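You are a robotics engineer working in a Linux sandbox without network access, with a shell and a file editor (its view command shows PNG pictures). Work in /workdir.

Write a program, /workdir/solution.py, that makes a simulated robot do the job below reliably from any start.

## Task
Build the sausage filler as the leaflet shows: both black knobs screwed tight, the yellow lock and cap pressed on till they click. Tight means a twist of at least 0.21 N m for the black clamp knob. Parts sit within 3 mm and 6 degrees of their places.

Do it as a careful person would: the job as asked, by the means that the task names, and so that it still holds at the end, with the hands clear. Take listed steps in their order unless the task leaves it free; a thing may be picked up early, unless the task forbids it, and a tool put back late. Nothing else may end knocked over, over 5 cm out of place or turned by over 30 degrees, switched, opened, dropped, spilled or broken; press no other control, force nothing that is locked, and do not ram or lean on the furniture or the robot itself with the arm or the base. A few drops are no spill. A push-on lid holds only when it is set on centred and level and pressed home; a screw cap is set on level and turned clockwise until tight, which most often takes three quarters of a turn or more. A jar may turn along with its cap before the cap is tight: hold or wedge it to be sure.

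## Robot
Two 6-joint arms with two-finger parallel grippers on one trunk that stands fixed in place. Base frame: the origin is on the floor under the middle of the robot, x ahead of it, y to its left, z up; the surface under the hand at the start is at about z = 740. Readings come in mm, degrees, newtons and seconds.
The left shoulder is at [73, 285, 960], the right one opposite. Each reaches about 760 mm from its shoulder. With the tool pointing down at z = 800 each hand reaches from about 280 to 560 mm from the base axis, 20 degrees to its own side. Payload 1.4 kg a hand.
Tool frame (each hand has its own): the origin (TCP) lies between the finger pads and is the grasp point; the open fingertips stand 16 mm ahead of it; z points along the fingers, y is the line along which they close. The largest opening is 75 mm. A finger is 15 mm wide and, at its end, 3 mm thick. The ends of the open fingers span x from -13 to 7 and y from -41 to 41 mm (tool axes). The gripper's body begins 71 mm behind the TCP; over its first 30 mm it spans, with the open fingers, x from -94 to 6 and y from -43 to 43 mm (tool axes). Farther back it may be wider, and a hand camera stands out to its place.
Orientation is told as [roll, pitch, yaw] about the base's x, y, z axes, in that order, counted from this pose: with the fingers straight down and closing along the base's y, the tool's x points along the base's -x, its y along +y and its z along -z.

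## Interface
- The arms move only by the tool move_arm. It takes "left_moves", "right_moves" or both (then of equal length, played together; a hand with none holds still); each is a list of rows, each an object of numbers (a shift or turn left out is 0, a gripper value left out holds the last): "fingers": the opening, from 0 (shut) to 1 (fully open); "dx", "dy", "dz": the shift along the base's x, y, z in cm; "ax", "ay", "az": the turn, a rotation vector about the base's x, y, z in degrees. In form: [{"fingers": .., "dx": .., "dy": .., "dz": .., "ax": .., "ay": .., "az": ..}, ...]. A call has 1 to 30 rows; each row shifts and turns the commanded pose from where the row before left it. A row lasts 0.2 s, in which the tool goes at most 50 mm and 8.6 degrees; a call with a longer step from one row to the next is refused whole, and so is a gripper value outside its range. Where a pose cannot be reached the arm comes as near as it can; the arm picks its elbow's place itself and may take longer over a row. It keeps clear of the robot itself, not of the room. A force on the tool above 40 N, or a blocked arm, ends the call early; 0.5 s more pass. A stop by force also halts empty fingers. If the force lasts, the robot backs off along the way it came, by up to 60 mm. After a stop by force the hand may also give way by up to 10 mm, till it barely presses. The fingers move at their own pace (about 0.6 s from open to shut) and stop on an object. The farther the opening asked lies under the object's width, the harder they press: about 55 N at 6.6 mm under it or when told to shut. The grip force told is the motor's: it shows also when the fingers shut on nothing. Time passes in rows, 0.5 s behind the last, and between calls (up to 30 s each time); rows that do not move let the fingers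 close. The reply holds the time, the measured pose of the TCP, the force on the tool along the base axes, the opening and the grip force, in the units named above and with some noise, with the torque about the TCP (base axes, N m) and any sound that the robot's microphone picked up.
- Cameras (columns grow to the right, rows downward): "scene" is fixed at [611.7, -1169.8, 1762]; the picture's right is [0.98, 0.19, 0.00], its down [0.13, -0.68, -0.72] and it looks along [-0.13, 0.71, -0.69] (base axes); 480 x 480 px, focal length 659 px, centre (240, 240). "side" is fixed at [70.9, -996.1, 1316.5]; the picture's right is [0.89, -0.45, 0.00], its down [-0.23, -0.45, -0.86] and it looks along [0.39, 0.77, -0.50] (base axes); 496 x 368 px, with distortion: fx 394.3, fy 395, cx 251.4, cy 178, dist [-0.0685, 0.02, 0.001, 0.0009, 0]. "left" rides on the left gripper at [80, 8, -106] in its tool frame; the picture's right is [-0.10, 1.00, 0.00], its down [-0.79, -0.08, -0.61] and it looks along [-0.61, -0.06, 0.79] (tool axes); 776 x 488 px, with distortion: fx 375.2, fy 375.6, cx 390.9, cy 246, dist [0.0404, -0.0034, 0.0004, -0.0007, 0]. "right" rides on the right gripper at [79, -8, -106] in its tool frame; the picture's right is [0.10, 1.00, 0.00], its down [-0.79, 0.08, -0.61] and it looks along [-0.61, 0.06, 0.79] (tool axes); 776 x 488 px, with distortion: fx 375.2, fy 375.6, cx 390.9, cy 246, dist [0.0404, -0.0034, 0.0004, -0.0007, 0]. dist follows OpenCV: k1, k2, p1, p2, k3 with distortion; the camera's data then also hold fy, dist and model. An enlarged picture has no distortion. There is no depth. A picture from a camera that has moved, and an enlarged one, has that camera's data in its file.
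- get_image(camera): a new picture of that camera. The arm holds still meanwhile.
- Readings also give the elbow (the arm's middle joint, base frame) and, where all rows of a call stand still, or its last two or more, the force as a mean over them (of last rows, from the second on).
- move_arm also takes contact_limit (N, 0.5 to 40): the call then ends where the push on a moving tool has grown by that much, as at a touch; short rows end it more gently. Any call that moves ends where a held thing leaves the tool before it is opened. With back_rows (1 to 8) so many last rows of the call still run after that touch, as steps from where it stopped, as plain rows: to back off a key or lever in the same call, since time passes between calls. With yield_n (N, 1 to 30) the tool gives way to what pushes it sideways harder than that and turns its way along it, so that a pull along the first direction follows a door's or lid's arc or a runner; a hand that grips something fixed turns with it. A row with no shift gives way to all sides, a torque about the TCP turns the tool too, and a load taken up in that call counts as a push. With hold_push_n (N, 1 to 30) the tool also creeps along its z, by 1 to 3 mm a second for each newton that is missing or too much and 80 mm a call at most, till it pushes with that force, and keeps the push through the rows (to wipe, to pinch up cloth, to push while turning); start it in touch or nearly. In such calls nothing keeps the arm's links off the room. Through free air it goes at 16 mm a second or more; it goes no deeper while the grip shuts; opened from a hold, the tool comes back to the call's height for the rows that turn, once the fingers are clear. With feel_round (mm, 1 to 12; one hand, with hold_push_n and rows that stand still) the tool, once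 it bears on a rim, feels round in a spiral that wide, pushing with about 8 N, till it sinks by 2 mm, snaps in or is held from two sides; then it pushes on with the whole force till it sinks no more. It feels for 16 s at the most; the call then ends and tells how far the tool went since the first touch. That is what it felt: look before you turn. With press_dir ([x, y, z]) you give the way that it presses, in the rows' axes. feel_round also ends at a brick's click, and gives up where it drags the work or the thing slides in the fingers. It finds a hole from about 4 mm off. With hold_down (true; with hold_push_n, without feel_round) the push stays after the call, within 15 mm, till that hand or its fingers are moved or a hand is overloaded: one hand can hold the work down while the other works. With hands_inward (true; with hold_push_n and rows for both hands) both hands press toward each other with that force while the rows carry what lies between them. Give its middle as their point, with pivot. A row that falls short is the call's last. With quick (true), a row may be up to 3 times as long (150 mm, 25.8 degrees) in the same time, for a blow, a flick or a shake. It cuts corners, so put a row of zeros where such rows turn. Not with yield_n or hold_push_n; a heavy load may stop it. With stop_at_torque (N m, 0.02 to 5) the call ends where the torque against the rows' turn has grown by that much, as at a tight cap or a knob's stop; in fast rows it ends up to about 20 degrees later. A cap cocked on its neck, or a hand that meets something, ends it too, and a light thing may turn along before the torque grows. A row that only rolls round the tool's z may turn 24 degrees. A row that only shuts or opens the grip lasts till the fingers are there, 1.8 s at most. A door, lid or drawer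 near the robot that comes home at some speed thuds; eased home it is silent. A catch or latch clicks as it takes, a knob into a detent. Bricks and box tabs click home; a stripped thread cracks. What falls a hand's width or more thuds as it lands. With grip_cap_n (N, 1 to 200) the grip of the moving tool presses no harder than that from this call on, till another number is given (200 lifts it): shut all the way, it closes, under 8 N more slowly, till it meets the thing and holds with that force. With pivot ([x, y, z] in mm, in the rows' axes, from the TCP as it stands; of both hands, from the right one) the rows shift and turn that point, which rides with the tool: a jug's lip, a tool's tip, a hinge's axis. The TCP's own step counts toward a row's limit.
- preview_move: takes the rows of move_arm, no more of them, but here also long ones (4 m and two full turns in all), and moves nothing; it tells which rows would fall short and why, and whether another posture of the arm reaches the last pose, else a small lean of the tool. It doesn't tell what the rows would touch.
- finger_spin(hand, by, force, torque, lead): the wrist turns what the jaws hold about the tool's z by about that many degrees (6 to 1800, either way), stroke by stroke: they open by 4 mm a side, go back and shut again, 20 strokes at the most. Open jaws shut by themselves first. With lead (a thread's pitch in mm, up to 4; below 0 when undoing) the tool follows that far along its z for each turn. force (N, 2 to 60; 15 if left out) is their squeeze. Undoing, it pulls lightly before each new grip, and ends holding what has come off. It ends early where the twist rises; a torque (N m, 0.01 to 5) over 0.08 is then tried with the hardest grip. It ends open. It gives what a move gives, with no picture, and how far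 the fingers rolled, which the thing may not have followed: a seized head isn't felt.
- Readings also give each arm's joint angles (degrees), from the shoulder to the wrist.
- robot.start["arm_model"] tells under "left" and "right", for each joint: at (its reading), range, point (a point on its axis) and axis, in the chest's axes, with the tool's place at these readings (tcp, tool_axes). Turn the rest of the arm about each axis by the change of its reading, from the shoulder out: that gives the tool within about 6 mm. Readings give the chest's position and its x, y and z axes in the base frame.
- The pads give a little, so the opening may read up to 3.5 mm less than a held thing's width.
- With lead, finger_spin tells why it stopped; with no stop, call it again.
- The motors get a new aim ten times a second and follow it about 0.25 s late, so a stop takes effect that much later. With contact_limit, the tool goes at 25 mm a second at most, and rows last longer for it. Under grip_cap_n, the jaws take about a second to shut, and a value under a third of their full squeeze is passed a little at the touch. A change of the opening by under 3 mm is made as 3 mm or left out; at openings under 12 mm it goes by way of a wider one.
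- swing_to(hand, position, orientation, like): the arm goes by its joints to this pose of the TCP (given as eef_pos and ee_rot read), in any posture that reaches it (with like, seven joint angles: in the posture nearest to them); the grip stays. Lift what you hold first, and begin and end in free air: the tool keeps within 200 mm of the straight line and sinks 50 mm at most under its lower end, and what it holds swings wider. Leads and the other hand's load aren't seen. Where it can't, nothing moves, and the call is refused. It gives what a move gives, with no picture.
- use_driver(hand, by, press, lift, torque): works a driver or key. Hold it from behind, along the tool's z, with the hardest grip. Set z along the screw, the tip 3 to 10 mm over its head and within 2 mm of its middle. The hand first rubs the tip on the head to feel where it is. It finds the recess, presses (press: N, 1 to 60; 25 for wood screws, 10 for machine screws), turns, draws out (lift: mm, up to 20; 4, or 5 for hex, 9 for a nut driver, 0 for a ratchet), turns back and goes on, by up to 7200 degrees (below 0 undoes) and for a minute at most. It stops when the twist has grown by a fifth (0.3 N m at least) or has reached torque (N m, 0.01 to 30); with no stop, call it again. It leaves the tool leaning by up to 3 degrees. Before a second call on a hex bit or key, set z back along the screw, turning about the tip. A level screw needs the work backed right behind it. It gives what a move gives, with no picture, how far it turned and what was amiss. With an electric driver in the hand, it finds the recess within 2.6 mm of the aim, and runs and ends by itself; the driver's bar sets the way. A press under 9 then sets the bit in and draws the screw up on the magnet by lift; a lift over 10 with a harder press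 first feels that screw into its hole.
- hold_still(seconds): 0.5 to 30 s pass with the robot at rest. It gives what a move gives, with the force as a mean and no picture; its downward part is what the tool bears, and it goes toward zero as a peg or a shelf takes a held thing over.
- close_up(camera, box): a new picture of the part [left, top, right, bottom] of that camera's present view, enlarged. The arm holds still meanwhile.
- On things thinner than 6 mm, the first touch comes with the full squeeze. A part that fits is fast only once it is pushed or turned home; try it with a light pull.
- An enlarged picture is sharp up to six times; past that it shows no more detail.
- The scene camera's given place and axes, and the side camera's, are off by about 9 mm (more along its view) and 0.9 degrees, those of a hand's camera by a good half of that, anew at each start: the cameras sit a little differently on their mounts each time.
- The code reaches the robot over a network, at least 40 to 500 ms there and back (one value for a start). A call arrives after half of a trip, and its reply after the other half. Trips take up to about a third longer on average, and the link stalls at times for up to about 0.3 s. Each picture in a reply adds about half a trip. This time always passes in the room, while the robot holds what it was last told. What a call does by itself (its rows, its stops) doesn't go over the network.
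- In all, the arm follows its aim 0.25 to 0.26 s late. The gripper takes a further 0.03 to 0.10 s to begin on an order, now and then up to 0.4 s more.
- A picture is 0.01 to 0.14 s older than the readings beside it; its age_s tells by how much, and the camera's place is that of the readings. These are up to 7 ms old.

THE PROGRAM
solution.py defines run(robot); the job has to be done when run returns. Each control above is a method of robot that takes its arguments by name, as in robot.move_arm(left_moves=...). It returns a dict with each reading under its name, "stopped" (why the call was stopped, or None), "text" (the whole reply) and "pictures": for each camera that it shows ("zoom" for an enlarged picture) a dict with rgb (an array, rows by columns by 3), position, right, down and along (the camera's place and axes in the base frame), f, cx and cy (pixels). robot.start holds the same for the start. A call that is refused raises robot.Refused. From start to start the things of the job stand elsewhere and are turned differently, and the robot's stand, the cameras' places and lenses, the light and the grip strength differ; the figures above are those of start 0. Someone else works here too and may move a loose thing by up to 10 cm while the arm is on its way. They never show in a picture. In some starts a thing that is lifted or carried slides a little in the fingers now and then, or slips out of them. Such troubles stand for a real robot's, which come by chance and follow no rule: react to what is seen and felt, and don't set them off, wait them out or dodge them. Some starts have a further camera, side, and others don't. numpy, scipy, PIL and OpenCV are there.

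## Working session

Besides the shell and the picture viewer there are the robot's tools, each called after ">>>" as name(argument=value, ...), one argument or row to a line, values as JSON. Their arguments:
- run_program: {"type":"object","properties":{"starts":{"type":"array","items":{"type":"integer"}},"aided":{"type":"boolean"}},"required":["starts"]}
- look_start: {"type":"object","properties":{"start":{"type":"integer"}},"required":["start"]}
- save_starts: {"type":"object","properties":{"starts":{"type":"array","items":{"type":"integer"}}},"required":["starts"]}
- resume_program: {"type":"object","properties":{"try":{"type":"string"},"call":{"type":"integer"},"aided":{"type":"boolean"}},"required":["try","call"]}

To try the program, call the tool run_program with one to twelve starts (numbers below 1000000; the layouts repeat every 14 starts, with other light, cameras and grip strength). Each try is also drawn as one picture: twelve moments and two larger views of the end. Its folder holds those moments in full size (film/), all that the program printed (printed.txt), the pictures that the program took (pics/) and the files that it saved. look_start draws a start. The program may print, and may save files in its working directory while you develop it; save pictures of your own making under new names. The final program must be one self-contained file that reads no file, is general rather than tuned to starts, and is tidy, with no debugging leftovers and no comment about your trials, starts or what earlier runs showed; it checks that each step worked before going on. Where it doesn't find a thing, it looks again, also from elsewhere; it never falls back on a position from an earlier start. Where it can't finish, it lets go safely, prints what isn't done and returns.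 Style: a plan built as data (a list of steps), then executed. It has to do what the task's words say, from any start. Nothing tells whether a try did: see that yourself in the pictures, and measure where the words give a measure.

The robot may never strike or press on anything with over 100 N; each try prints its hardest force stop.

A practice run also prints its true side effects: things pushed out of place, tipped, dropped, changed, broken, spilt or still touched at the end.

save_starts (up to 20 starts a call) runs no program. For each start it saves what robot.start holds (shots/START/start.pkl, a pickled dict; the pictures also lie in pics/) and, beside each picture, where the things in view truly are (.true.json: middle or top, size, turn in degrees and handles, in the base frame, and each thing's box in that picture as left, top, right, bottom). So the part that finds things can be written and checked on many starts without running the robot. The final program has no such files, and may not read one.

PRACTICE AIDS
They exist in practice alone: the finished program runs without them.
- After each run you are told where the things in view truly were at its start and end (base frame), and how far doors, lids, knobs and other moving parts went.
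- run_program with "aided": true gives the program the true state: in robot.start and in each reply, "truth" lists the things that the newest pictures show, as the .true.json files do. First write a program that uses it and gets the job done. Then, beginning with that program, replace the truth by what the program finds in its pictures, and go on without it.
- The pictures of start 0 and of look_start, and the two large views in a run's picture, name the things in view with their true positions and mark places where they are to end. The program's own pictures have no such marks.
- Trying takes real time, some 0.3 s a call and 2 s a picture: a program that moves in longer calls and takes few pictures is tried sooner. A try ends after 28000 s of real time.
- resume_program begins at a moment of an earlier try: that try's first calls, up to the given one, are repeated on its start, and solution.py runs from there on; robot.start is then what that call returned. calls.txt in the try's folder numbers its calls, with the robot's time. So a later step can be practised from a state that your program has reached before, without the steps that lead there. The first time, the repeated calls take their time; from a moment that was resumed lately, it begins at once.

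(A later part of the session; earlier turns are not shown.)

```bash
cd /workdir && cat src/a_geometry.py src/b_shapes.py src/c_parts.py
```

```text
"""Builds the sausage filler of the leaflet with two arms, guided by the hand cameras.

Lengths are in mm and angles in degrees. A pose is a 4 x 4 matrix.
"""
import copy
import functools
import itertools
import re
from dataclasses import dataclass, replace

import cv2
import numpy as np
from scipy.optimize import least_squares
from scipy.sparse.csgraph import dijkstra
from scipy.spatial.transform import Rotation

cv2.setNumThreads(1)

TABLE = 740.0
UP = np.array([0.0, 0.0, 1.0])
FINGERS_DOWN = np.diag([-1.0, 1.0, -1.0, 1.0])
CHANCE = np.random.default_rng(0)


class Setback(Exception):
    """Something did not go as meant; the step may be tried again."""


# ---------------------------------------------------------------- poses

def pose(rotation=None, position=(0, 0, 0)):
    out = np.eye(4)
    if rotation is not None:
        out[:3, :3] = rotation
    out[:3, 3] = position
    return out


def shift(x=0.0, y=0.0, z=0.0):
    return pose(None, (x, y, z))


def turn(axis, angle):
    """The turn about the x, y or z axis."""
    i, j = {"x": (1, 2), "y": (2, 0), "z": (0, 1)}[axis]
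    out = np.eye(4)
    out[i, i] = out[j, j] = np.cos(np.radians(angle))
    out[j, i] = np.sin(np.radians(angle))
    out[i, j] = -out[j, i]
    return out


def inverse(a):
    return pose(a[:3, :3].T, -a[:3, :3].T @ a[:3, 3])


def carry(a, points):
    return np.asarray(points, float) @ a[:3, :3].T + a[:3, 3]


def nudged(a, step):
    """Pose a after a shift and a turn about its own origin, both in the outer axes."""
    spin = cv2.Rodrigues(np.radians(np.asarray(step[3:], float)))[0]
    return pose(spin @ a[:3, :3], a[:3, 3] + step[:3])


def between(a, b):
    """The step that takes pose a to pose b."""
    spin = Rotation.from_matrix(b[:3, :3] @ a[:3, :3].T).as_rotvec(degrees=True)
    return np.r_[b[:3, 3] - a[:3, 3], spin]


def norm(v):
    return float(np.linalg.norm(v))


def wrap(angle, period=360.0):
    return (angle + period / 2) % period - period / 2


def bearing(v):
    return float(np.degrees(np.arctan2(v[1], v[0])))


def lean(a):
    """How far the z axis of a pose is from the vertical."""
    return float(np.degrees(np.arccos(np.clip(a[2, 2], -1, 1))))


def hand_at(position, heading=0.0, tilt=0.0):
    """A tool pose with the camera looking along the heading and the fingers tilted that way."""
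    return shift(*position) @ turn("z", heading) @ turn("y", -tilt) @ FINGERS_DOWN
# ---------------------------------------------------------------- solids

def spaced(low, high, step=6.5):
    return np.linspace(low, high, int(np.ceil((high - low) / step)) + 1)


class Block:
    """A convex solid: a box, with corners cut off by further planes (normal, offset)."""

    def __init__(self, low, high, cuts=()):
        self.low, self.high = np.array(low, float), np.array(high, float)
        planes = [(*n, d) for n, d in zip(np.eye(3), self.high)]
        planes += [(*-n, -d) for n, d in zip(np.eye(3), self.low)]
        planes += [np.array(cut) / norm(cut[:3]) for cut in cuts]
        planes = np.array(planes, float)
        self.normals, self.offsets = planes[:, :3], planes[:, 3]

    def distance(self, points):
        return (points @ self.normals.T - self.offsets).max(-1)

    def skin(self, step=6.5):
        grid = np.stack(np.meshgrid(*map(spaced, self.low, self.high, [step] * 3)), -1).reshape(-1, 3)
        return grid[np.abs(self.distance(grid)) < 1e-6]

    def hides(self, eye, points):
        rate = (points - eye) @ self.normals.T
        rate[np.abs(rate) < 1e-9] = 1e-9
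        t = (self.offsets - self.normals @ eye) / rate
        enter = np.where(rate < 0, t, 0).max(1)
        leave = np.where(rate > 0, t, 1).min(1)
        return (leave - enter) * np.linalg.norm(points - eye, axis=1) > 0.6


class Tube:
    """A solid or hollow cylinder along z."""

    def __init__(self, radius, bottom, top, bore=0.0, at=(0, 0)):
        self.radius, self.bore, self.at = radius, bore, np.array(at, float)
        self.low = np.r_[self.at - radius, bottom]
        self.high = np.r_[self.at + radius, top]

    def distance(self, points):
        r = np.hypot(points[..., 0] - self.at[0], points[..., 1] - self.at[1])
        side = np.maximum(r - self.radius, self.bore - r) if self.bore else r - self.radius
        return np.maximum(side, np.maximum(self.low[2] - points[..., 2], points[..., 2] - self.high[2]))

    def skin(self):
        hoops = [(r, z) for r in spaced(self.bore, self.radius) for z in spaced(self.low[2], self.high[2])
                 if r in (self.radius, self.bore or None) or z in (self.low[2], self.high[2])]
        return np.vstack([circle(r, z, self.at, int(r) + 3)[:, :3] for r, z in hoops])

    def hides(self, eye, points):
        ray, start = points - eye, eye[:2] - self.at
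        a, b = (ray[:, :2] ** 2).sum(1) + 1e-9, ray[:, :2] @ start
        rise = np.where(np.abs(ray[:, 2]) < 1e-9, 1e-9, ray[:, 2])
        ends = np.sort([(self.low[2] - eye[2]) / rise, (self.high[2] - eye[2]) / rise], 0).clip(0, 1)

        def inside(radius):
            half = np.sqrt(np.maximum(b * b - a * (start @ start - radius ** 2), 0))
            return np.maximum(np.minimum((half - b) / a, ends[1]) - np.maximum((-half - b) / a, ends[0]), 0)

        return (inside(self.radius - 0.1) - inside(self.bore + 0.1)) * np.linalg.norm(ray, axis=1) > 0.6


def line(a, b, count=None, facing=(0, 0, 0)):
    """Points on a straight edge, each with the edge's direction and the side it shows to."""
    a, b = np.array(a, float), np.array(b, float)
    count = count or int(np.clip(norm(b - a) / 3, 4, 24))
    t = np.linspace(0.1, 0.9, count)[:, None]
    return np.c_[a + t * (b - a), np.tile(np.r_[(b - a) / norm(b - a), facing], (count, 1))]


def circle(radius, z, at=(0, 0), count=None):
    a = np.linspace(0, 2 * np.pi, count or int(np.clip(radius * 4, 24, 72)), endpoint=False)
    c, s = np.cos(a), np.sin(a)
    return np.c_[at[0] + radius * c, at[1] + radius * s, z + 0 * a, -s, c, np.zeros((len(a), 4))]


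def outline(corners):
    return np.vstack([line(a, b) for a, b in zip(corners, corners[1:] + corners[:1])])


def rectangle(x, y, z):
    return outline([(x, y, z), (-x, y, z), (-x, -y, z), (x, -y, z)])


def uprights(x, y, bottom, top):
    return np.vstack([line((a, b, bottom), (a, b, top)) for a in (x, -x) for b in (y, -y)])


def slab(x, y, bottom, top):
    return Block((-x, -y, bottom), (x, y, top))


class Shape:
    """Solids, sharp edges and round walls (x, y, bottom, top, lower radius, upper radius)."""

    def __init__(self, solids, edges=(), walls=()):
        self.solids, self.walls = solids, walls
        self.edges = np.vstack(edges) if len(edges) else np.zeros((0, 9))
        self.low = np.min([s.low for s in solids], 0)
        self.high = np.max([s.high for s in solids], 0)
        self.middle, self.reach = (self.low + self.high) / 2, norm(self.high - self.low) / 2

    def skin(self):
        points = np.vstack([s.skin() for s in self.solids])
        return np.random.default_rng(0).permutation(points[self.distance(points) > -0.5])

    def distance(self, points):
        return np.min([s.distance(points) for s in self.solids], 0)

    def hides(self, eye, points):
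        return np.any([s.hides(eye, points) for s in self.solids], 0)

    def contours(self, eye):
        """The sharp edges and the outlines of the round walls as seen from the eye."""
        found = [self.edges[((eye - self.edges[:, :3]) * self.edges[:, 6:]).sum(1) >= 0]]
        for x, y, bottom, top, lower, upper in self.walls:
            away = eye[:2] - (x, y)
            slope = (upper - lower) / (top - bottom)
            ratio = (lower + slope * (eye[2] - bottom)) / max(norm(away), 1e-6)
            if abs(ratio) < 0.95:
                for a in np.arctan2(away[1], away[0]) + np.arccos(ratio) * np.array([1, -1]):
                    c, s = np.cos(a), np.sin(a)
                    found.append(line((x + lower * c, y + lower * s, bottom), (x + upper * c, y + upper * s, top)))
        return np.vstack(found)


class Body:
    """A shape or a camera at a pose; slack is how far (mm, degrees) a fit may move it."""

    def __init__(self, shape, at, slack=None):
        self.shape, self.at, self.slack = shape, at, slack

    def distance(self, points):
        return self.shape.distance(carry(inverse(self.at), points))

    def gaps(self, points):
        """The distances of points, taken as 90 where they are plainly greater."""
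        gaps = np.full(len(points), 90.0)
        corners = carry(self.at, list(itertools.product(*zip(self.shape.low, self.shape.high))))
        near = np.flatnonzero(np.abs(points[:, 0] - corners[:, 0].mean()) < np.ptp(corners[:, 0]) / 2 + 75)
        near = near[((points[near] > corners.min(0) - 75) & (points[near] < corners.max(0) + 75)).all(1)]
        if len(near):
            gaps[near] = self.distance(points[near])
        return gaps

    def hides(self, eye, points):
        back = inverse(self.at)
        return self.shape.hides(carry(back, eye), carry(back, points))

    @property
    def middle(self):
        return carry(self.at, self.shape.middle)

    @property
    def skin(self):
        return carry(self.at, self.shape.skin)


class Group(Shape):
    """Bodies that move as one shape."""

    def __init__(self, members):
        self.solids = members
        self.middle, self.reach = members[0].middle, members[0].shape.reach + 50

    def contours(self, eye):
        found = [(body.shape.contours(carry(inverse(body.at), eye)), body.at) for body in self.solids]
        return np.vstack([np.c_[carry(at, edges[:, :3]), edges[:, 3:6] @ at[:3, :3].T] for edges, at in found])


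# ---------------------------------------------------------------- the things

ROD_X, ROD_RADIUS, ROD_TOP = 72.1, 3.95, 203.0
CUP_FLOOR, CUP_TOP, SOCKET_TOP = 55.1, 67.0, 59.6
SLOT_BACK, SLOT_FRONT = -56.1, -61.8
NOZZLE_SEAT, LOCK_SEAT = shift(0, -56.5, 34) @ turn("x", 90), shift(0, -58.95, SOCKET_TOP)
KNOB_SEATS, CAP_SEAT = (shift(ROD_X, 0, 183), shift(-ROD_X, 0, 183)), shift(z=226)


def mirrored(side, low, high):
    xs = sorted((side * low[0], side * high[0]))
    return Block((xs[0], *low[1:]), (xs[1], *high[1:]))


def base_shape(rough=False):
    """The base about its cup's axis, the socket towards -y. The rough one has only the edges that red borders on."""
    solids = [Block((-94.3, -69.3, 5), (94.3, 59.3, 11.4)), Tube(51, 12, CUP_FLOOR), Tube(51, CUP_FLOOR, 65, 45.8),
              Tube(51, 65, CUP_TOP, 47.5), Block((-25.8, SLOT_BACK, 12), (25.8, -44, SOCKET_TOP))]
    edges = [circle(51.05, CUP_TOP), circle(47.5, CUP_TOP), circle(13.8, CUP_FLOOR, count=36),
             line((-18.6, SLOT_BACK, SOCKET_TOP), (18.6, SLOT_BACK, SOCKET_TOP), 10)]
    walls = [(0, 0, 15, 60, 51.05, 51.05)]
    for s in (1, -1):
        solids += [mirrored(s, (18.6, -65.9, 12), (25.8, SLOT_BACK, SOCKET_TOP)),
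                   mirrored(s, (12, -65.9, 12), (18.6, SLOT_FRONT, SOCKET_TOP)),
                   Tube(ROD_RADIUS, 12, ROD_TOP - 1, at=(s * ROD_X, 0)),
                   Tube(7.6, 12, 19, at=(s * ROD_X, 0)), Tube(7.6, 164, 171, at=(s * ROD_X, 0))]
        edges += [line((s * x, -65.9, 15), (s * x, -65.9, 50), 10) for x in (25.85, 11.95)]
        corners = [(11.95, -65.9), (11.95, SLOT_FRONT), (18.6, SLOT_FRONT), (18.6, SLOT_BACK)]
        edges += [line((s * a[0], a[1], SOCKET_TOP), (s * b[0], b[1], SOCKET_TOP)) for a, b in zip(corners, corners[1:])]
        edges.append(circle(2.9, ROD_TOP, (s * ROD_X, 0), 16))
        walls += [(s * ROD_X, 0, 25, 160, ROD_RADIUS, ROD_RADIUS), (s * ROD_X, 0, 175, 202, ROD_RADIUS, ROD_RADIUS)]
    corners = [(-1, -1), (1, -1), (1, 1), (-1, 1)]
    for a, b in zip(corners, corners[1:] + corners[:1]):
        inward = -np.r_[np.add(a, b), 0]
        edges += [line((94.5 * a[0], 64.5 * a[1] - 5.05, z), (94.5 * b[0], 64.5 * b[1] - 5.05, z), 24, facing)
                  for z, facing in ((11.5, inward), (5.0, -inward))]
    return Shape(solids, edges[2:3] + edges[-8:]) if rough else Shape(solids, edges, walls)


def finger_shape():
    """One finger in the tool's axes, its pad on y = 0, as the hand's camera sees its outline."""
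    outer = [(6.05, 3.09, 15), (6.4, 7.64, -11.36), (6.96, 25.3, -54.36)]
    lower = [(5.04, 0.07, 16), (-4.76, 0.07, 16), (-17.28, 0.07, 2.03), (-38.97, 1.5, -22.06)]
    edges = [line(a, b, 14) for a, b in zip(outer, outer[1:])] + [line((6.05, 0.3, 16), (6.05, 2, 16))]
    edges += [line(a, b, 10, (0, -1, 0)) for a, b in zip(lower, lower[1:])]
    return Shape([Block((0, 3, -40), (1, 4, -39))], edges)


def nozzle_shape():
    """The nozzle along z from the back of its flange; y points up."""
    edges = [circle(8.15, 90), circle(6.1, 90)] + [line((x, 17.4, 0), (x, 17.4, 4.8)) for x in (-17.7, 17.7)]
    edges += [rectangle(17.7, 17.3, z) for z in (0, 4.8)]
    solids = [slab(17.5, 17.1, 0.2, 4.6), Tube(10.4, 4.6, 22), Tube(9.2, 22, 46), Tube(8, 46, 90)]
    return Shape(solids, edges, [(0, 0, 4.8, 18, 10.55, 10.55), (0, 0, 18, 73, 10.55, 8.15), (0, 0, 73, 90, 8.15, 8.15)])


def lock_shape():
    edges = [rectangle(20, 6.45, 0), rectangle(20, 6.45, 18.05), rectangle(18, 4.45, 20.05), uprights(20, 6.45, 0, 18),
             rectangle(17.65, 2.5, -6.05), rectangle(16.65, 1.5, -7.05), uprights(17.65, 2.5, -6, 0)]
    return Shape([slab(19.8, 6.25, 0.2, 18), slab(18, 4.45, 18, 19.9), slab(17.45, 2.3, -6.1, 0.2)], edges)


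def ring_shape(radius, bore, top, bottom=0.0):
    edges = [circle(r, z) for r in (radius, bore) for z in (bottom, top)]
    walls = [(0, 0, bottom, top, radius, radius)] if top - bottom > 8 else []
    return Shape([Tube(radius - 0.1, bottom, top, bore + 0.1)], edges, walls)


def seal_shape():
    return Shape([Tube(44.7, 1, 3.2, 28.1), Tube(43.9, 0, 3.9, 28.1)], [circle(44.85, 3.3), circle(45, 1), circle(28, 4), circle(28, 0.1)])


def barrel_shape():
    edges = [circle(45.05, 108.9, count=30), circle(41.95, 110.1), circle(45.05, 1)]
    return Shape([Tube(44.9, 0, 109, 42.05), Tube(44.2, 109, 110, 42.05)], edges, [(0, 0, 3, 107, 45.05, 45.05)])


def piston_shape():
    solids = [Tube(41, 0, 15), Tube(12.2, 15, 24.2), Tube(6.2, 24, 153), slab(4.25, 4.25, 153, 168), Tube(3.3, 168, 178.5)]
    edges = [circle(41.1, 15), circle(41.1, 1.5), circle(12.4, 24.3, count=24), circle(2.4, 179.2, count=12),
             rectangle(4.46, 4.46, 167.9), rectangle(3.46, 3.46, 168.9), uprights(4.46, 4.46, 154, 167.9)]
    return Shape(solids, edges, [(0, 0, 27, 150, 6.55, 6.55), (0, 0, 169, 178, 3.45, 3.45)])


def bridge_shape():
    edges = [rectangle(88, 21.9, 0), rectangle(88, 21.9, 9.6), uprights(88, 21.9, 0, 9.6), circle(7.64, 9.6)]
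    return Shape([slab(87.9, 21.8, 0, 9.5)], edges + [circle(4.67, 9.6, (x, 0)) for x in (-ROD_X, ROD_X)])


def wheel_shape():
    solids = [Tube(44.3, 0, 12, 35.5), Tube(42.3, 12, 13.9, 35.5), slab(10.7, 10.7, 0, 13.7),
              slab(35.5, 3.3, 2, 7.2), slab(3.3, 35.5, 2, 7.2)]
    edges = [circle(r, z, count=48) for r, z in ((44.4, 2), (44.4, 11.9), (42.4, 14), (35.4, 14), (35.4, 0.3))]
    edges += [rectangle(10.8, 10.8, 13.8), rectangle(4.92, 4.92, 13.8)]
    for angle, y in itertools.product((0, 90, 180, 270), (-3.4, 3.4)):
        edges.append(line(*carry(turn("z", angle), [(10.8, y, 7.3), (35.4, y, 7.3)])))
    return Shape(solids, edges)


def cap_shape():
    return Shape([Tube(8.9, 0, 15), Tube(4, 15, 16.8)], [circle(9, 0), circle(9, 15)], [(0, 0, 0, 15, 9, 9)])


BASE, ROUGH_BASE, FINGER = base_shape(), base_shape(True), finger_shape()
SEAL_BOARD = Shape([slab(50, 50, 0, 8)] + [Block((-50, y - 3, 8), (50, y + 3, 13.8)) for y in (-25, 25)],
                   [rectangle(50, 50, 8)] + [line((-50, y, 14), (50, y, 14)) for y in (-28, -22, 22, 28)])
BRIDGE_REST = Shape([slab(75, 28, 0, 8)] + [Block((x - 3, -28, 8), (x + 3, 28, 15.8)) for x in (-48, 48)])
LEAFLET = Shape([Block((0, -210, 0), (195, 210, 265), [(-2, 0, 1, 0)])])
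BLADE = Shape([Block((-60, -0.6, -11), (7.2, 9, 16.8), [(0, 1, 0.172, 6.5), (-1, 0, 0.92, 20.2)]),
               Block((-96, -0.6, -75), (7.2, 27, -11), [(0, 1, 0.41, 3.9), (-1, 0, 0.92, 20.2)])])
PALM = Shape([Block((-96, -46, -130), (9, 46, -62))])
HOUSING = Shape([Block((-99, -49, -108), (12, 49, -66)), Block((-84, -40, -225), (-4, 40, -108)),
                 Block((-4, -16, -130), (66, 16, -96)), Block((64, -25, -132), (104, 25, -91))])
STAND = Shape([Block((120, -465, 828), (166, 465, 897))])
PAD = np.array([(6.2, -60), (6.2, 16), (-4.8, 16), (-74.7, -60)])


# ---------------------------------------------------------------- ways to hold them

@dataclass
class Grip:
    """The tool's pose on a part, the fingers' gap on it and on the way to it; a rough grip only moves it about."""
    tool: np.ndarray
    width: float
    opening: float
    cost: float = 0.0
    rough: bool = False


def pinch(point, heading, tilt, depth):
    """The tool's pose with the point in the middle of the pads and the fingertips that far below it."""
    corners = carry(hand_at((0, 0, 0), 0, tilt), np.c_[PAD[:, 0], np.zeros(4), PAD[:, 1]])
    low = int(corners[:, 2].argmin())
    level = corners[low, 2] + depth
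    sides = [np.interp(level, side[:, 2], side[:, 0]) for side in (corners[low::-1], corners[low:])]
    return shift(*point) @ turn("z", heading) @ hand_at((-np.mean(sides), 0, -level), 0, tilt)


TILTS = (-24, -12, 0, 10, 18, 26, 34, 41, 47)


def pinches(points, headings, depth, width, opening, cost=0.0, rough=False, frame=np.eye(4), tilts=TILTS):
    return [Grip(frame @ pinch(point, heading, tilt, depth), width, opening, cost + (abs(tilt - 8) / 35) ** 2, rough)
            for point, heading, tilt in itertools.product(points, headings, tilts)]


def nozzle_grips():
    grips = []
    for along, roll in itertools.product((19, 27, 36, 46), (0, -15, 15, -30, 30)):
        frame = turn("z", roll) @ turn("x", -90) @ turn("z", -90)
        grips += pinches([(along, 0, 0)], (0, 180), 10.5, 20, 38, abs(along - 24) / 40 + abs(roll) / 25, frame=frame)
    return grips


def lock_grips():
    lying, tilts = turn("x", -90), (-31, -26, 28, 36, 42, 47)
    ends = pinches([(0, -13, 0)], (90, -90), 5.6, 40, 56, frame=lying, tilts=tilts)
    return (ends + pinches([(0, -10, 0)], (90, -90), 5.6, 40, 56, 0.2, True, lying)
            + pinches([(0, -6.5, 0)], (0, 180), 5.6, 27, 44, 0.5, True, lying))


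def bridge_grips():
    grips = pinches([(x, 0, 5) for x in (0, -15, 15)], (0,), 6.5, 44, 62)
    for skew in (14, 22, 30, 36):
        grips += pinches([(0, 0, 5)], (skew, -skew), 5, 44 / np.cos(np.radians(skew)), 75, skew / 12, True)
    return grips


def spins(count):
    return np.array([turn("z", angle) for angle in np.arange(count) * 360 / count])


@dataclass(eq=False)
class Kind:
    """A kind of part: how it looks, how it lies on the table, which turns leave it the same, how to hold it."""
    name: str
    shape: Shape
    hue: str
    lying: np.ndarray
    yaws: np.ndarray
    symmetry: np.ndarray
    grips: list
    weight: float
    count: int = 1
    perch: float = 0.0

    @property
    def centre(self):
        return self.shape.skin.mean(0)


ROUND, FLAT = spins(24), np.eye(4)
NOZZLE = Kind("nozzle", nozzle_shape(), "white", shift(0, 42, 18.1) @ turn("x", 96.6), spins(30), spins(1),
              nozzle_grips(), 0.3)
LOCK = Kind("yellow lock", lock_shape(), "yellow", shift(0, 6.5, 6.45) @ turn("x", 90), spins(24), spins(2),
            lock_grips(), 0.1)
RING = Kind("blue ring", seal_shape(), "blue", FLAT, spins(1), ROUND,
            pinches([(0, 0, 2)], (0,), 5.5, 46, 24), 0.2, perch=14)
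BARREL = Kind("barrel", barrel_shape(), "white", FLAT, spins(1), ROUND,
              pinches([(0, 43.5, 101), (0, -43.5, 101)], (0,), 10, 3, 24), 2.0)
PISTON = Kind("piston", piston_shape(), "white", FLAT, spins(1), spins(4),
              pinches([(0, 0, 128)], range(0, 90, 15), 14, 13, 56, tilts=TILTS[3:] + (54,)), 2.0)
BRIDGE = Kind("red bridge", bridge_shape(), "red", FLAT, spins(48)[:24], spins(2), bridge_grips(), 1.0,
              perch=16)
WASHER = Kind("washer", ring_shape(12, 4.45, 3.9), "white", FLAT, spins(1), ROUND,
              pinches([(0, 0, 2.2)], (0,), 2.2, 24, 38), 0.0, 2)
KNOB = Kind("black knob", ring_shape(15.05, 4.28, 16.9, 4.1), "black", FLAT, spins(1), ROUND,
            pinches([(0, 0, 10.5)], (0,), 7.5, 30, 46), 0.2, 2)
WHEEL = Kind("hand wheel", wheel_shape(), "black", FLAT, spins(24)[:6], spins(4),
             pinches([(0, 0, 11.3)], (0,), 3.6, 21.6, 36)
             + [Grip(turn("z", 45) @ grip.tool, 9, 24, grip.cost + 1.5)
                for grip in pinches([(0, 40, 8), (0, -40, 8)], (0,), 6, 9, 24)], 0.6)
CAP = Kind("yellow cap", cap_shape(), "yellow", FLAT, spins(1), ROUND, pinches([(0, 0, 9)], (0,), 6.5, 18, 34), 0.0)
KINDS = (BRIDGE, RING, WHEEL, BARREL, PISTON, LOCK, KNOB, CAP, NOZZLE, WASHER)
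```

```bash
cd /workdir && cat src/d_vision.py src/e_arm.py
```

```text
# ---------------------------------------------------------------- pictures and model fitting

def camera_pose(picture):
    axes = np.array([picture["right"], picture["down"], picture["along"]], float).T
    u, _, vt = np.linalg.svd(axes)
    return pose(u @ vt, picture["position"])


class View:
    """One picture without distortion, and the camera that took it."""

    def __init__(self, picture, camera):
        self.camera = camera
        self.focal = np.array([picture["f"], picture.get("fy", picture["f"])], float)
        self.centre = np.array([picture["cx"], picture["cy"]], float) - 0.5
        rgb = np.ascontiguousarray(picture["rgb"], np.uint8)
        self.size = np.array(rgb.shape[1::-1])
        self.clear = np.ones(rgb.shape[:2], bool)
        if picture.get("dist") is not None:
            maps = cv2.initUndistortRectifyMap(self.lens, np.array(picture["dist"], float), None, self.lens,
                                               rgb.shape[1::-1], cv2.CV_32FC1)
            rgb = cv2.remap(rgb, *maps, cv2.INTER_LINEAR, borderMode=cv2.BORDER_REPLICATE)
            self.clear = cv2.remap(self.clear.astype(np.uint8), *maps, cv2.INTER_NEAREST) > 0
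        self.tone = cv2.GaussianBlur(np.log(rgb.astype(np.float32) + 25), (0, 0), 0.8)
        few = self.tone[::8, ::8].reshape(-1, 3)
        plain = (np.ptp(few, axis=1) < 0.4) & (few.mean(1) > 4.55)
        self.grey = np.median(few[plain], 0) if plain.sum() > 50 else np.full(3, 5.0, np.float32)

    @property
    def lens(self):
        return np.array([[self.focal[0], 0, self.centre[0]], [0, self.focal[1], self.centre[1]], [0, 0, 1]])

    def screen(self, bodies):
        """Marks the pixels that these bodies, the camera's own hand, take up."""
        pixels = np.stack(np.meshgrid(*(np.arange(1.5, n, 4) for n in self.size)), -1)
        far = self.eye + 400 * self.rays(pixels.reshape(-1, 2))
        hidden = np.any([body.hides(self.eye, far) for body in bodies], 0).reshape(pixels.shape[:2])
        hidden = cv2.dilate(hidden.astype(np.uint8), np.ones((3, 3)))
        self.clear &= cv2.resize(hidden, self.clear.shape[::-1], interpolation=cv2.INTER_NEAREST) == 0

    @property
    def eye(self):
        return self.camera.at[:3, 3]

    def project(self, points):
        """Pixels and depths of points."""
        local = carry(inverse(self.camera.at), points)
        depth = np.maximum(local[..., 2], 1e-3)
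        return local[..., :2] / depth[..., None] * self.focal + self.centre, depth

    def rays(self, pixels):
        flat = (np.asarray(pixels, float) - self.centre) / self.focal
        return np.concatenate([flat, np.ones_like(flat[..., :1])], -1) @ self.camera.at[:3, :3].T

    def covers(self, pixels, border=3):
        inside = ((pixels >= border) & (pixels <= self.size - 1 - border)).all(-1)
        cells = np.where(inside[..., None], pixels, 0).astype(int)
        return inside & self.clear[cells[..., 1], cells[..., 0]]

    def sees(self, points, bodies=()):
        pixels, depth = self.project(points)
        seen = self.covers(pixels) & (depth > 20)
        for body in bodies:
            if seen.any() and self.looks_past(body, points[seen]):
                seen[seen] = ~body.hides(self.eye, points[seen])
        return seen

    def looks_past(self, body, points):
        rays, offset = points - self.eye, body.middle - self.eye
        t = np.clip(rays @ offset / (rays ** 2).sum(1), 0, 1)
        return (np.linalg.norm(t[:, None] * rays - offset, axis=1) < body.shape.reach).any()


def sample(image, pixels):
    pixels = pixels.astype(np.float32)
    return cv2.remap(image, pixels[..., 0], pixels[..., 1], cv2.INTER_LINEAR, borderMode=cv2.BORDER_REPLICATE)


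class Trace:
    """The edges of one body that one view shows, and the picture's edges near them."""

    def __init__(self, view, body, bodies):
        self.view, self.body = view, body
        contours = body.shape.contours(carry(inverse(body.at), view.eye))
        self.total = len(contours)
        self.contours = contours[view.sees(carry(body.at, contours[:, :3]), bodies)]

    def project(self):
        """Points in space, their pixels and depths, and the edges' normals in the picture."""
        points = carry(self.body.at, self.contours[:, :3])
        pixels, depth = self.view.project(points)
        along = self.view.project(points + 0.1 * self.contours[:, 3:6] @ self.body.at[:3, :3].T)[0] - pixels
        along /= np.linalg.norm(along, axis=1, keepdims=True) + 1e-9
        return points, pixels, depth, np.c_[-along[:, 1], along[:, 0]]

    def search(self, reach):
        """Finds the strongest few edges within reach (mm) across each point."""
        _, pixels, depth, normals = self.project()
        self.scale = self.view.focal[0] / depth
        span = int(np.clip(reach * np.median(self.scale), 2, 60)) + 2
        strip = pixels[:, None] + np.arange(-span, span + 1)[None, :, None] * normals[:, None]
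        beside = normals[:, None, ::-1] * (1.5, -1.5)
        tone = sum(sample(self.view.tone, strip + k * beside) for k in (-1, 0, 1)) / 3
        slope = np.linalg.norm(tone[:, 2:] - tone[:, :-2], axis=2) / 2
        slope *= self.view.covers(strip[:, 1:-1], 2)
        before, here, after = slope[:, :-2], slope[:, 1:-1], slope[:, 2:]
        peaks = np.where((here > before) & (here >= after) & (here > 0.012), here, 0)
        best = np.argsort(-peaks, axis=1)[:, :4]
        before, here, after, self.strength = (np.take_along_axis(a, best, 1) for a in (before, here, after, peaks))
        offset = best - span + 2 + 0.5 * (after - before) / np.maximum(2 * here - before - after, 1e-6)
        self.found = pixels[:, None] + offset[..., None] * normals[:, None]

    def misfit(self, width):
        """For each point: its miss (mm), the miss's rate with a shift of the point, and its weight."""
        points, pixels, depth, normals = self.project()
        miss = ((self.found - pixels[:, None]) * normals[:, None]).sum(2) / self.scale[:, None]
        width = np.maximum(width, 0.8 / self.scale)[:, None]
        merit = np.minimum(self.strength, 0.15) ** 0.7 * np.exp(-0.5 * (miss / width) ** 2)
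        best = merit.argmax(1)[:, None]
        miss, strength = (np.take_along_axis(a, best, 1)[:, 0] for a in (miss, self.strength))
        weight = np.minimum(strength / 0.04, 1) * np.maximum(1 - (miss / (2.5 * width[:, 0])) ** 2, 0) ** 2
        flat = (pixels - self.view.centre) / self.view.focal
        rate = np.c_[normals, -(normals * flat).sum(1)] @ self.view.camera.at[:3, :3].T
        return points, miss, rate, weight


def fit(views, bodies, others=(), reaches=(3, 1.5, 0.7)):
    """Moves the bodies and cameras that have slack till the bodies' edges lie on the pictures'.

    Gives for each body the share of its edges in view that were found, and how many those are.
    """
    free = [b for b in dict.fromkeys([*bodies, *(v.camera for v in views)]) if b.slack is not None]
    starts = [b.at for b in free]
    stiffness = np.concatenate([1 / np.array(b.slack, float) ** 2 for b in free] or [np.zeros(0)])
    traces = []
    for reach in reaches:
        traces = [Trace(view, body, (*bodies, *others)) for view in views for body in bodies]
        traces = [trace for trace in traces if len(trace.contours) > 3]
        for trace in traces:
            trace.search(reach)
        for width in (0.6 * reach, 0.4 * reach, 0.3 * reach) if free else ():
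            lhs = np.diag(stiffness)
            rhs = stiffness * np.concatenate([between(b.at, start) for b, start in zip(free, starts)])
            for trace in traces:
                points, miss, rate, weight = trace.misfit(width)
                rows = np.zeros((len(miss), 6 * len(free)))
                for mover, sign in ((trace.body, 1), (trace.view.camera, -1)):
                    if mover in free:
                        k = 6 * free.index(mover)
                        rows[:, k:k + 6] = sign * np.c_[rate, np.radians(np.cross(points - mover.at[:3, 3], rate))]
                weight *= 30 / (30 + len(miss)) / ((0.4 * width) ** 2 + (0.7 / trace.scale) ** 2 + 0.15 ** 2)
                lhs += rows.T @ (weight[:, None] * rows)
                rhs += rows.T @ (weight * miss)
            for body, step in zip(free, np.linalg.solve(lhs, rhs).reshape(-1, 6)):
                body.at = nudged(body.at, step)
    support = []
    for body in bodies:
        weights = [trace.misfit(0.3)[3] for trace in traces if trace.body is body]
        weights = np.concatenate(weights) if weights else np.zeros(0)
        support.append((float(weights.sum() / max(len(weights), 1)), len(weights)))
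    return support


def slide(view, body, others, reach, step=None):
    """The shifts across the line of sight that best lay the body's edges on the picture's, best first."""
    trace = Trace(view, body, (body, *others))
    if len(trace.contours) < 8:
        return [np.zeros(3)]
    _, pixels, depth, normals = trace.project()
    scale = view.focal[0] / np.median(depth)
    step = step or max(reach / 16, 1 / scale)
    soft = cv2.GaussianBlur(view.tone, (0, 0), max(0.5 * step * scale, 0.5))
    slopes = np.dstack([cv2.Sobel(soft, -1, 1, 0), cv2.Sobel(soft, -1, 0, 1)]) * np.float32(step * scale / 8)
    ticks = np.arange(-int(reach / step), int(reach / step) + 1) * step
    grid = np.stack(np.meshgrid(ticks, ticks), -1)
    every = slice(None, None, len(pixels) // 200 + 1)
    spots = pixels[every] + grid.reshape(-1, 1, 2) * scale
    normals = normals[every].astype(np.float32)
    across, down = sample(slopes[..., :3], spots), sample(slopes[..., 3:], spots)
    right = np.linalg.norm(across * normals[:, :1] + down * normals[:, 1:], axis=2)
    wrong = np.linalg.norm(down * normals[:, :1] - across * normals[:, 1:], axis=2)
    score = (np.sqrt(np.clip(right - wrong, 0, 0.25)) * view.covers(spots)).mean(1).reshape(grid.shape[:2])
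    score = score.astype(np.float32)
    peaks = np.argwhere(score == cv2.dilate(score, np.ones((3, 3))))
    peaks = sorted(peaks.tolist(), key=lambda at: -score[at[0], at[1]])[:4]
    return [view.camera.at[:3, :2] @ grid[row, column] for row, column in peaks]



def hue_mask(view, hue):
    """Which pixels have that colour, with the table's grey taken as neutral."""
    red, green, blue = cv2.split(np.log((np.exp(view.tone) - 17) / (np.exp(view.grey) - 17)))
    warm, mellow = red - green, green - blue
    tint = np.maximum(np.abs(warm), np.abs(mellow))
    tests = {"red": lambda: (warm > 0.75) & (warm > 3 * mellow),
             "blue": lambda: warm + mellow < -0.4,
             "yellow": lambda: mellow - 1.2 * warm > 0.32,
             "wood": lambda: (mellow > 0.18) & (warm > 0.25 * mellow) & (warm < 0.9 * mellow),
             "black": lambda: (tint < 0.25) & (green < -0.65),
             "white": lambda: (tint < 0.2) & (green > -0.6),
             "grey": lambda: (tint < 0.15) & (green > -0.9)}
    return view.clear & tests[hue]()


def from_above(view, image, level, corner, size, step):
    """A picture laid flat on a level: columns run along x, rows along y."""
    ground = np.array([[step, 0, corner[0]], [0, step, corner[1]], [0, 0, level], [0, 0, 1]], float)
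    return cv2.warpPerspective(image, view.lens @ inverse(view.camera.at)[:3] @ ground, tuple(size),
                               flags=cv2.INTER_LINEAR | cv2.WARP_INVERSE_MAP)


def scan(view, shape, mask, stances, spot, reach, step):
    """Slides a shape, in each of its stances, over the table round a spot. Gives (score, pose) of the best fits."""
    level = np.median(carry(stances[0], shape.contours(np.array([0, 0, 1e3]))[:, :3])[:, 2])
    half, rim = int(reach / step), int(1.5 * shape.reach / step) + 4
    ground = (level, np.subtract(spot, (half + rim) * step), (2 * (half + rim) + 1,) * 2, step)
    mask = from_above(view, mask, *ground)
    if mask.sum() * step ** 2 < 60:
        return []
    tone = cv2.GaussianBlur(from_above(view, view.tone, *ground), (0, 0), 0.6)
    across, down = cv2.Sobel(tone, -1, 1, 0) / 8, cv2.Sobel(tone, -1, 0, 1) / 8
    field = np.dstack([(across ** 2 - down ** 2).sum(2), 2 * (across * down).sum(2)])
    inside = cv2.erode(from_above(view, view.clear.astype(np.uint8), *ground), np.ones((5, 5)))
    field *= (cv2.dilate(mask, np.ones((3, 3))) * inside / (np.linalg.norm(field, axis=2) + 0.03 ** 2))[..., None]
    field = cv2.GaussianBlur(field, (0, 0), 0.7)
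    found = []
    for stance in stances:
        at = shift(*spot) @ stance
        eye = carry(inverse(at), view.eye)
        contours = shape.contours(eye)
        contours = contours[~shape.hides(eye, contours[:, :3])]
        points = carry(at, np.stack([contours[:, :3], contours[:, :3] + 0.1 * contours[:, 3:6]]))
        flat = view.eye + (points - view.eye) * ((level - view.eye[2]) / (points[..., 2:] - view.eye[2]))
        angle = 2 * np.arctan2(*(flat[1] - flat[0]).T[1::-1])
        cells = np.rint((flat[0, :, :2] - spot) / step).astype(int) + rim
        keep = ((cells >= 0) & (cells <= 2 * rim)).all(1)
        stencil = np.zeros((2 * rim + 1, 2 * rim + 1, 2), np.float32)
        np.add.at(stencil, (cells[keep, 1], cells[keep, 0]), -np.c_[np.cos(angle), np.sin(angle)][keep])
        score = cv2.matchTemplate(field, stencil, cv2.TM_CCORR) / max(keep.sum(), 20)
        for row, column in np.argwhere((score == cv2.dilate(score, np.ones((9, 9)))) & (score > 0.12)):
            found.append((float(score[row, column]), shift((column - half) * step, (row - half) * step) @ at))
    return sorted(found, key=lambda item: -item[0])


# ---------------------------------------------------------------- the arms

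SHOULDER = np.array([60.0, 300.0, 960.0])
REACH_OUT, UPPER_ARM, FOREARM, WRIST, ELBOW_BEND = 20.0, 264.0, 252.2, 74.1, 13.76
TOOL = np.array([44.0, 0.0, 166.2])
LOWEST = np.array([-148.0, -88.0, 2.0, -88.0, 2.0, -118.0])
HIGHEST = np.array([173.0, 118.0, 175.0, 88.0, 178.0, 118.0])
PLAY = np.array([0.3, 0.5, 0.5, 0.5, 0.58, 0.58])
USUAL_LAG = np.c_[PLAY, np.tile((0.055, -0.02, 0), (6, 1))]
NUDGES = np.vstack([np.zeros(6), 0.01 * np.eye(6)])
STIFFNESS = np.array([40.0, 45.0, 55.0, 10.0, 10.0, 9.0])
BACKLASH = np.array([0.16, 0.07, 0.02, 0.02, 0.05, 0.06])
OTHER_FINGER = np.diag([1.0, -1.0, 1.0, 1.0])
WIDEST = 75.0


def turns(axis, angles):
    i, j = ((1, 2), (2, 0), (0, 1))[axis]
    angles = np.radians(angles)
    out = np.zeros(np.shape(angles) + (3, 3))
    out[..., axis, axis] = 1
    out[..., i, i] = out[..., j, j] = np.cos(angles)
    out[..., j, i] = np.sin(angles)
    out[..., i, j] = -out[..., j, i]
    return out


def chain(side, joints):
    """The tool's poses, and the places of the shoulder, the elbow, the two wrist joints and the wrist's motor."""
    q = np.moveaxis(np.asarray(joints, float), -1, 0)
    swing = turns(2, -side * q[0])
    shoulder = SHOULDER * (1, side, 1) + REACH_OUT * swing[..., 0]
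    elbow = shoulder + UPPER_ARM * (swing @ turns(1, q[1]))[..., 2]
    wrist = elbow + FOREARM * (swing @ turns(1, q[1] + q[2] - ELBOW_BEND))[..., 2]
    pitch = swing @ turns(1, q[1] + q[2] + q[3])
    knuckle = wrist + WRIST * pitch[..., 2]
    tool = np.zeros(q.shape[1:] + (4, 4))
    tool[..., :3, :3] = pitch @ turns(0, side * (90 - q[4])) @ turns(2, -side * q[5])
    tool[..., :3, 3] = knuckle + tool[..., :3, :3] @ TOOL
    tool[..., 3, 3] = 1
    return tool, np.stack([shoulder, elbow, wrist, knuckle, knuckle - 58 * pitch[..., 0]], -2)


def solve(side, tools):
    """The joint angles that give the tool's poses; NaN where they are out of reach."""
    tools = np.asarray(tools, float)
    knuckle = tools[..., :3, 3] - tools[..., :3, :3] @ TOOL - SHOULDER * (1, side, 1)
    swing = np.degrees(np.arctan2(knuckle[..., 1], knuckle[..., 0]))
    rest = turns(2, -swing) @ tools[..., :3, :3]
    pitch = np.degrees(np.arctan2(rest[..., 0, 2], rest[..., 2, 2])) % 360
    rest = turns(1, -pitch) @ rest
    sway = np.degrees(np.arctan2(-rest[..., 1, 2], rest[..., 2, 2]))
    spin = np.degrees(np.arctan2(-rest[..., 0, 1], rest[..., 0, 0]))
    out = np.hypot(knuckle[..., 0], knuckle[..., 1]) - REACH_OUT - WRIST * np.sin(np.radians(pitch))
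    up = knuckle[..., 2] - WRIST * np.cos(np.radians(pitch))
    cosine = (out ** 2 + up ** 2 - UPPER_ARM ** 2 - FOREARM ** 2) / (2 * UPPER_ARM * FOREARM)
    bend = np.arccos(np.where(np.abs(cosine) <= 1, cosine, np.nan))
    lift = np.degrees(np.arctan2(out, up) - np.arctan2(FOREARM * np.sin(bend), UPPER_ARM + FOREARM * np.cos(bend)))
    elbow = np.degrees(bend) + ELBOW_BEND
    return np.stack([-side * swing, lift, elbow, pitch - lift - elbow, 90 - side * sway, -side * spin], -1)


def headroom(joints):
    """How many degrees the joints keep from their limits and from a stretched elbow."""
    lowest = np.maximum(LOWEST, (-80, -88, ELBOW_BEND + 8, -88, 12, -118))
    highest = np.minimum(HIGHEST, (100, 118, 175, 88, 168, 118))
    return np.nan_to_num(np.minimum(joints - lowest, highest - joints).min(-1), nan=-90)


def hand_points():
    """Points of one finger, its pad on y = 0, and of the rest of the hand, in the tool's axes."""
    finger = [(x, y, z) for z in spaced(-62, 16)
              for x in spaced(np.interp(z, (-52, -41, 16), (-96, -59, -5)), 6.5, 8)
              for y in (0, np.interp(z, (-54, -11, 15), (25.5, 7.7, 3.1)))]
    return np.array(finger), np.vstack([solid.skin(14) for solid in HOUSING.solids])


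FINGER_POINTS, HOUSING_POINTS = hand_points()


def hand_skin(opening):
    finger = FINGER_POINTS + (0, opening / 2, 0)
    return np.vstack([finger, finger * (1, -1, 1), HOUSING_POINTS])


class Arm:
    """What is known of one arm. Its joints' readings are off by the offsets and lag behind their aim."""

    def __init__(self, name, start):
        self.name, self.side = name, 1 if name == "left" else -1
        self.shoulder = SHOULDER * (1, self.side, 1)
        self.offsets, self.root = np.zeros(6), np.eye(4)
        self.lag, self.doubt = USUAL_LAG.copy(), np.tile(np.diag([0.15, 0.025, 0.025, 0.15]) ** 2, (6, 1, 1))
        self.held = self.grip = self.aim = self.push = None
        self.read(start, True)
        picture = start["pictures"][name]
        self.mount = self.seen_mount = self.told_mount = inverse(chain(self.side, self.reading)[0]) @ camera_pose(picture)
        self.lens = picture["f"], np.array([picture["cx"], picture["cy"]]), np.array(picture["rgb"].shape[1::-1], float)

    def read(self, reply, reset):
        rotation = Rotation.from_euler("xyz", reply[self.name + "_ee_rot"], degrees=True).as_matrix()
        self.reading = np.delete(np.array(reply[self.name + "_joint angles"], float), 2)
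        self.opening = float(reply[self.name + "_gripper_width"])
        self.force = np.array(reply[self.name + "_force"], float)
        self.torque = np.array(reply[self.name + "_ft_torque"], float)
        self.locate(pose(rotation, reply[self.name + "_eef_pos"]) @ FINGERS_DOWN, reset)

    def locate(self, told_tool, reset=False):
        reading = solve(self.side, told_tool)
        if np.isfinite(reading).all():
            self.reading = reading
        if reset:
            self.aim, self.push = self.reading.copy(), np.zeros(6)
        self.sensed = self.reading + BACKLASH * np.clip((self.reading - self.aim + self.push) / (0.8 * PLAY), -1, 1)
        if self.held is not None:
            self.held.at = self.tool @ self.grip

    def hold(self, part, at):
        """Takes the part to be in the fingers at that pose, turned about a round part's axis as before."""
        if part.kind.symmetry is ROUND:
            at = at @ turn("z", bearing((inverse(at) @ part.at)[:, 0]))
        self.held, self.grip, part.at = part, inverse(self.tool) @ at, at

    @property
    def joints(self):
        return self.sensed + self.offsets

    @property
    def tool(self):
        return self.tools(self.joints)

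    def tools(self, joints):
        return self.root @ chain(self.side, joints)[0]

    def solve(self, tools):
        return solve(self.side, inverse(self.root) @ tools)

    def posture(self, swing, radius, tilt, twist=0.0, height=990.0):
        """The joints for a hand in the arm's own plane, turned about its axis by the twist."""
        spot = self.shoulder * (1, 1, 0) + carry(turn("z", swing), (radius, 0, height))
        return solve(self.side, hand_at(spot, swing, tilt) @ turn("z", -twist))

    def hand(self):
        """The fingers and the palm as bodies."""
        tool, gap = self.tool, shift(0, self.opening / 2)
        return [Body(BLADE, tool @ gap), Body(BLADE, tool @ OTHER_FINGER @ gap), Body(PALM, tool)]

    def view(self, picture):
        view = View(picture, Body(None, self.tool @ self.mount))
        view.screen(self.hand())
        return view

    def rates(self, joints, point):
        """How a point given in the tool's axes moves with each joint, in mm a degree."""
        moved = self.tools(joints[..., None, :] + NUDGES)
        places = moved[..., :3, :3] @ point + moved[..., :3, 3]
        return (places[..., 1:, :] - places[..., :1, :]) / 0.01

    def give(self, joints, force, point=(0, 0, 0)):
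        """How far the aim must lie beyond the joints for the tool to push with that force."""
        torques = (self.rates(joints, np.array(point, float)) @ np.asarray(force, float)[..., None])[..., 0]
        return torques * np.degrees(1) ** 2 / 1000 / STIFFNESS

    def aims(self, path, force=(0, 0, 0)):
        """The aims that draw the joints along a path in spite of their friction, their load and a force to exert."""
        pushes = self.give(path, force)
        if self.held is not None:
            pushes += self.give(path, self.held.kind.weight * UP, carry(self.grip, self.held.kind.centre))
        pushes = self.push + np.minimum(np.arange(1, len(path) + 1) / min(len(path), 3), 1)[:, None] * (pushes - self.push)
        moves = np.diff(np.vstack([self.joints, path]), axis=0)
        down, up = ((self.lag_terms(path, way) * self.lag).sum(-1) + way * BACKLASH for way in (-1, 1))
        lead = (self.aim - self.push + self.offsets - self.joints).clip(down[0] - 0.2, up[0] + 0.2)
        done, out = np.zeros(6), []
        for k, move in enumerate(moves):
            done = np.where(done * move < 0, 0, done) + move
            lead = np.where(done > 0.08, up[k], np.where(done < -0.08, down[k], lead))
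            out.append(path[k] - self.offsets + lead)
        self.driven, self.push = np.sign(done) * (np.abs(done) > 0.08), pushes[-1]
        return np.array(out) + pushes

    def lag_terms(self, joints, way):
        """What a joint's lag is made of when it is driven that way: friction, friction under load, sag and bias."""
        tools, places = chain(self.side, joints[..., None, :] + NUDGES)
        energy = places[..., 2] @ (0, 9, 9, 3.5, 0) + 10 * (tools[..., 2, :] @ (-44, 0, -110, 1))
        load = (energy[..., :1] - energy[..., 1:]) / 0.01 * np.degrees(1) ** 2 / 1000 / STIFFNESS
        return np.stack(np.broadcast_arrays(way, way * np.abs(load), load, 1), -1)

    def learn(self):
        """Learns from what the joints that were just driven through free air fell short by."""
        terms = self.lag_terms(self.joints, self.driven)
        usual, bound = (terms * USUAL_LAG).sum(1), 0.55 + 0.05 * np.abs(terms[:, 2])
        short = np.clip(self.aim - self.push - self.reading, usual - bound, usual + bound)
        for k in np.flatnonzero(self.driven):
            spread = self.doubt[k] @ terms[k]
            gain = spread / (terms[k] @ spread + 0.2 ** 2)
            self.lag[k] += gain * (short[k] - terms[k] @ self.lag[k])
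            self.doubt[k] += np.diag([0.05, 0, 0, 0.06]) ** 2 - np.outer(gain, spread)

    def rows(self, aims):
        """The rows that lead through these aims, split where a step would be too long."""
        rows, tools = [], chain(self.side, np.vstack([self.aim, aims]))[0]
        for a, b in zip(tools, tools[1:]):
            step = between(a, b) * (0.1, 0.1, 0.1, 1, 1, 1)
            count = int(max(norm(step[:3]) / 4.9, norm(step[3:]) / 8.5)) + 1
            rows += [dict(zip(("dx", "dy", "dz", "ax", "ay", "az"), (step / count).tolist()))] * count
        return rows


def paced(side, paths, pace):
    """Spreads joint paths of equal length over rows, with a soft start and end; pace is in mm a row."""
    costs = []
    for arm_side, path in zip(side, paths):
        tools = chain(arm_side, path)[0]
        steps = np.array([between(a, b) for a, b in zip(tools, tools[1:])])
        costs += [np.linalg.norm(steps[:, :3], axis=1), 6.5 * np.linalg.norm(steps[:, 3:], axis=1),
                  5.0 * np.abs(np.diff(path, axis=0)).max(1)]
    covered = np.r_[0, np.cumsum(np.max(costs, 0) + 1e-9)]
    count = int(np.ceil(covered[-1] / pace))
    speeds = np.r_[0.35, 0.7, np.ones(count - 2), 0.7, 0.35] if count > 2 else np.ones(max(count, 1))
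    marks = np.cumsum(speeds) / speeds.sum() * covered[-1]
    return [np.stack([np.interp(marks, covered, column) for column in path.T], 1) for path in paths]


def joined(*corners):
    """A fine path through joint angles."""
    parts = [np.linspace(a, b, int(np.abs(b - a).max() / 2) + 2)[1:] for a, b in zip(corners, corners[1:])]
    return np.vstack([corners[0], *parts])
```

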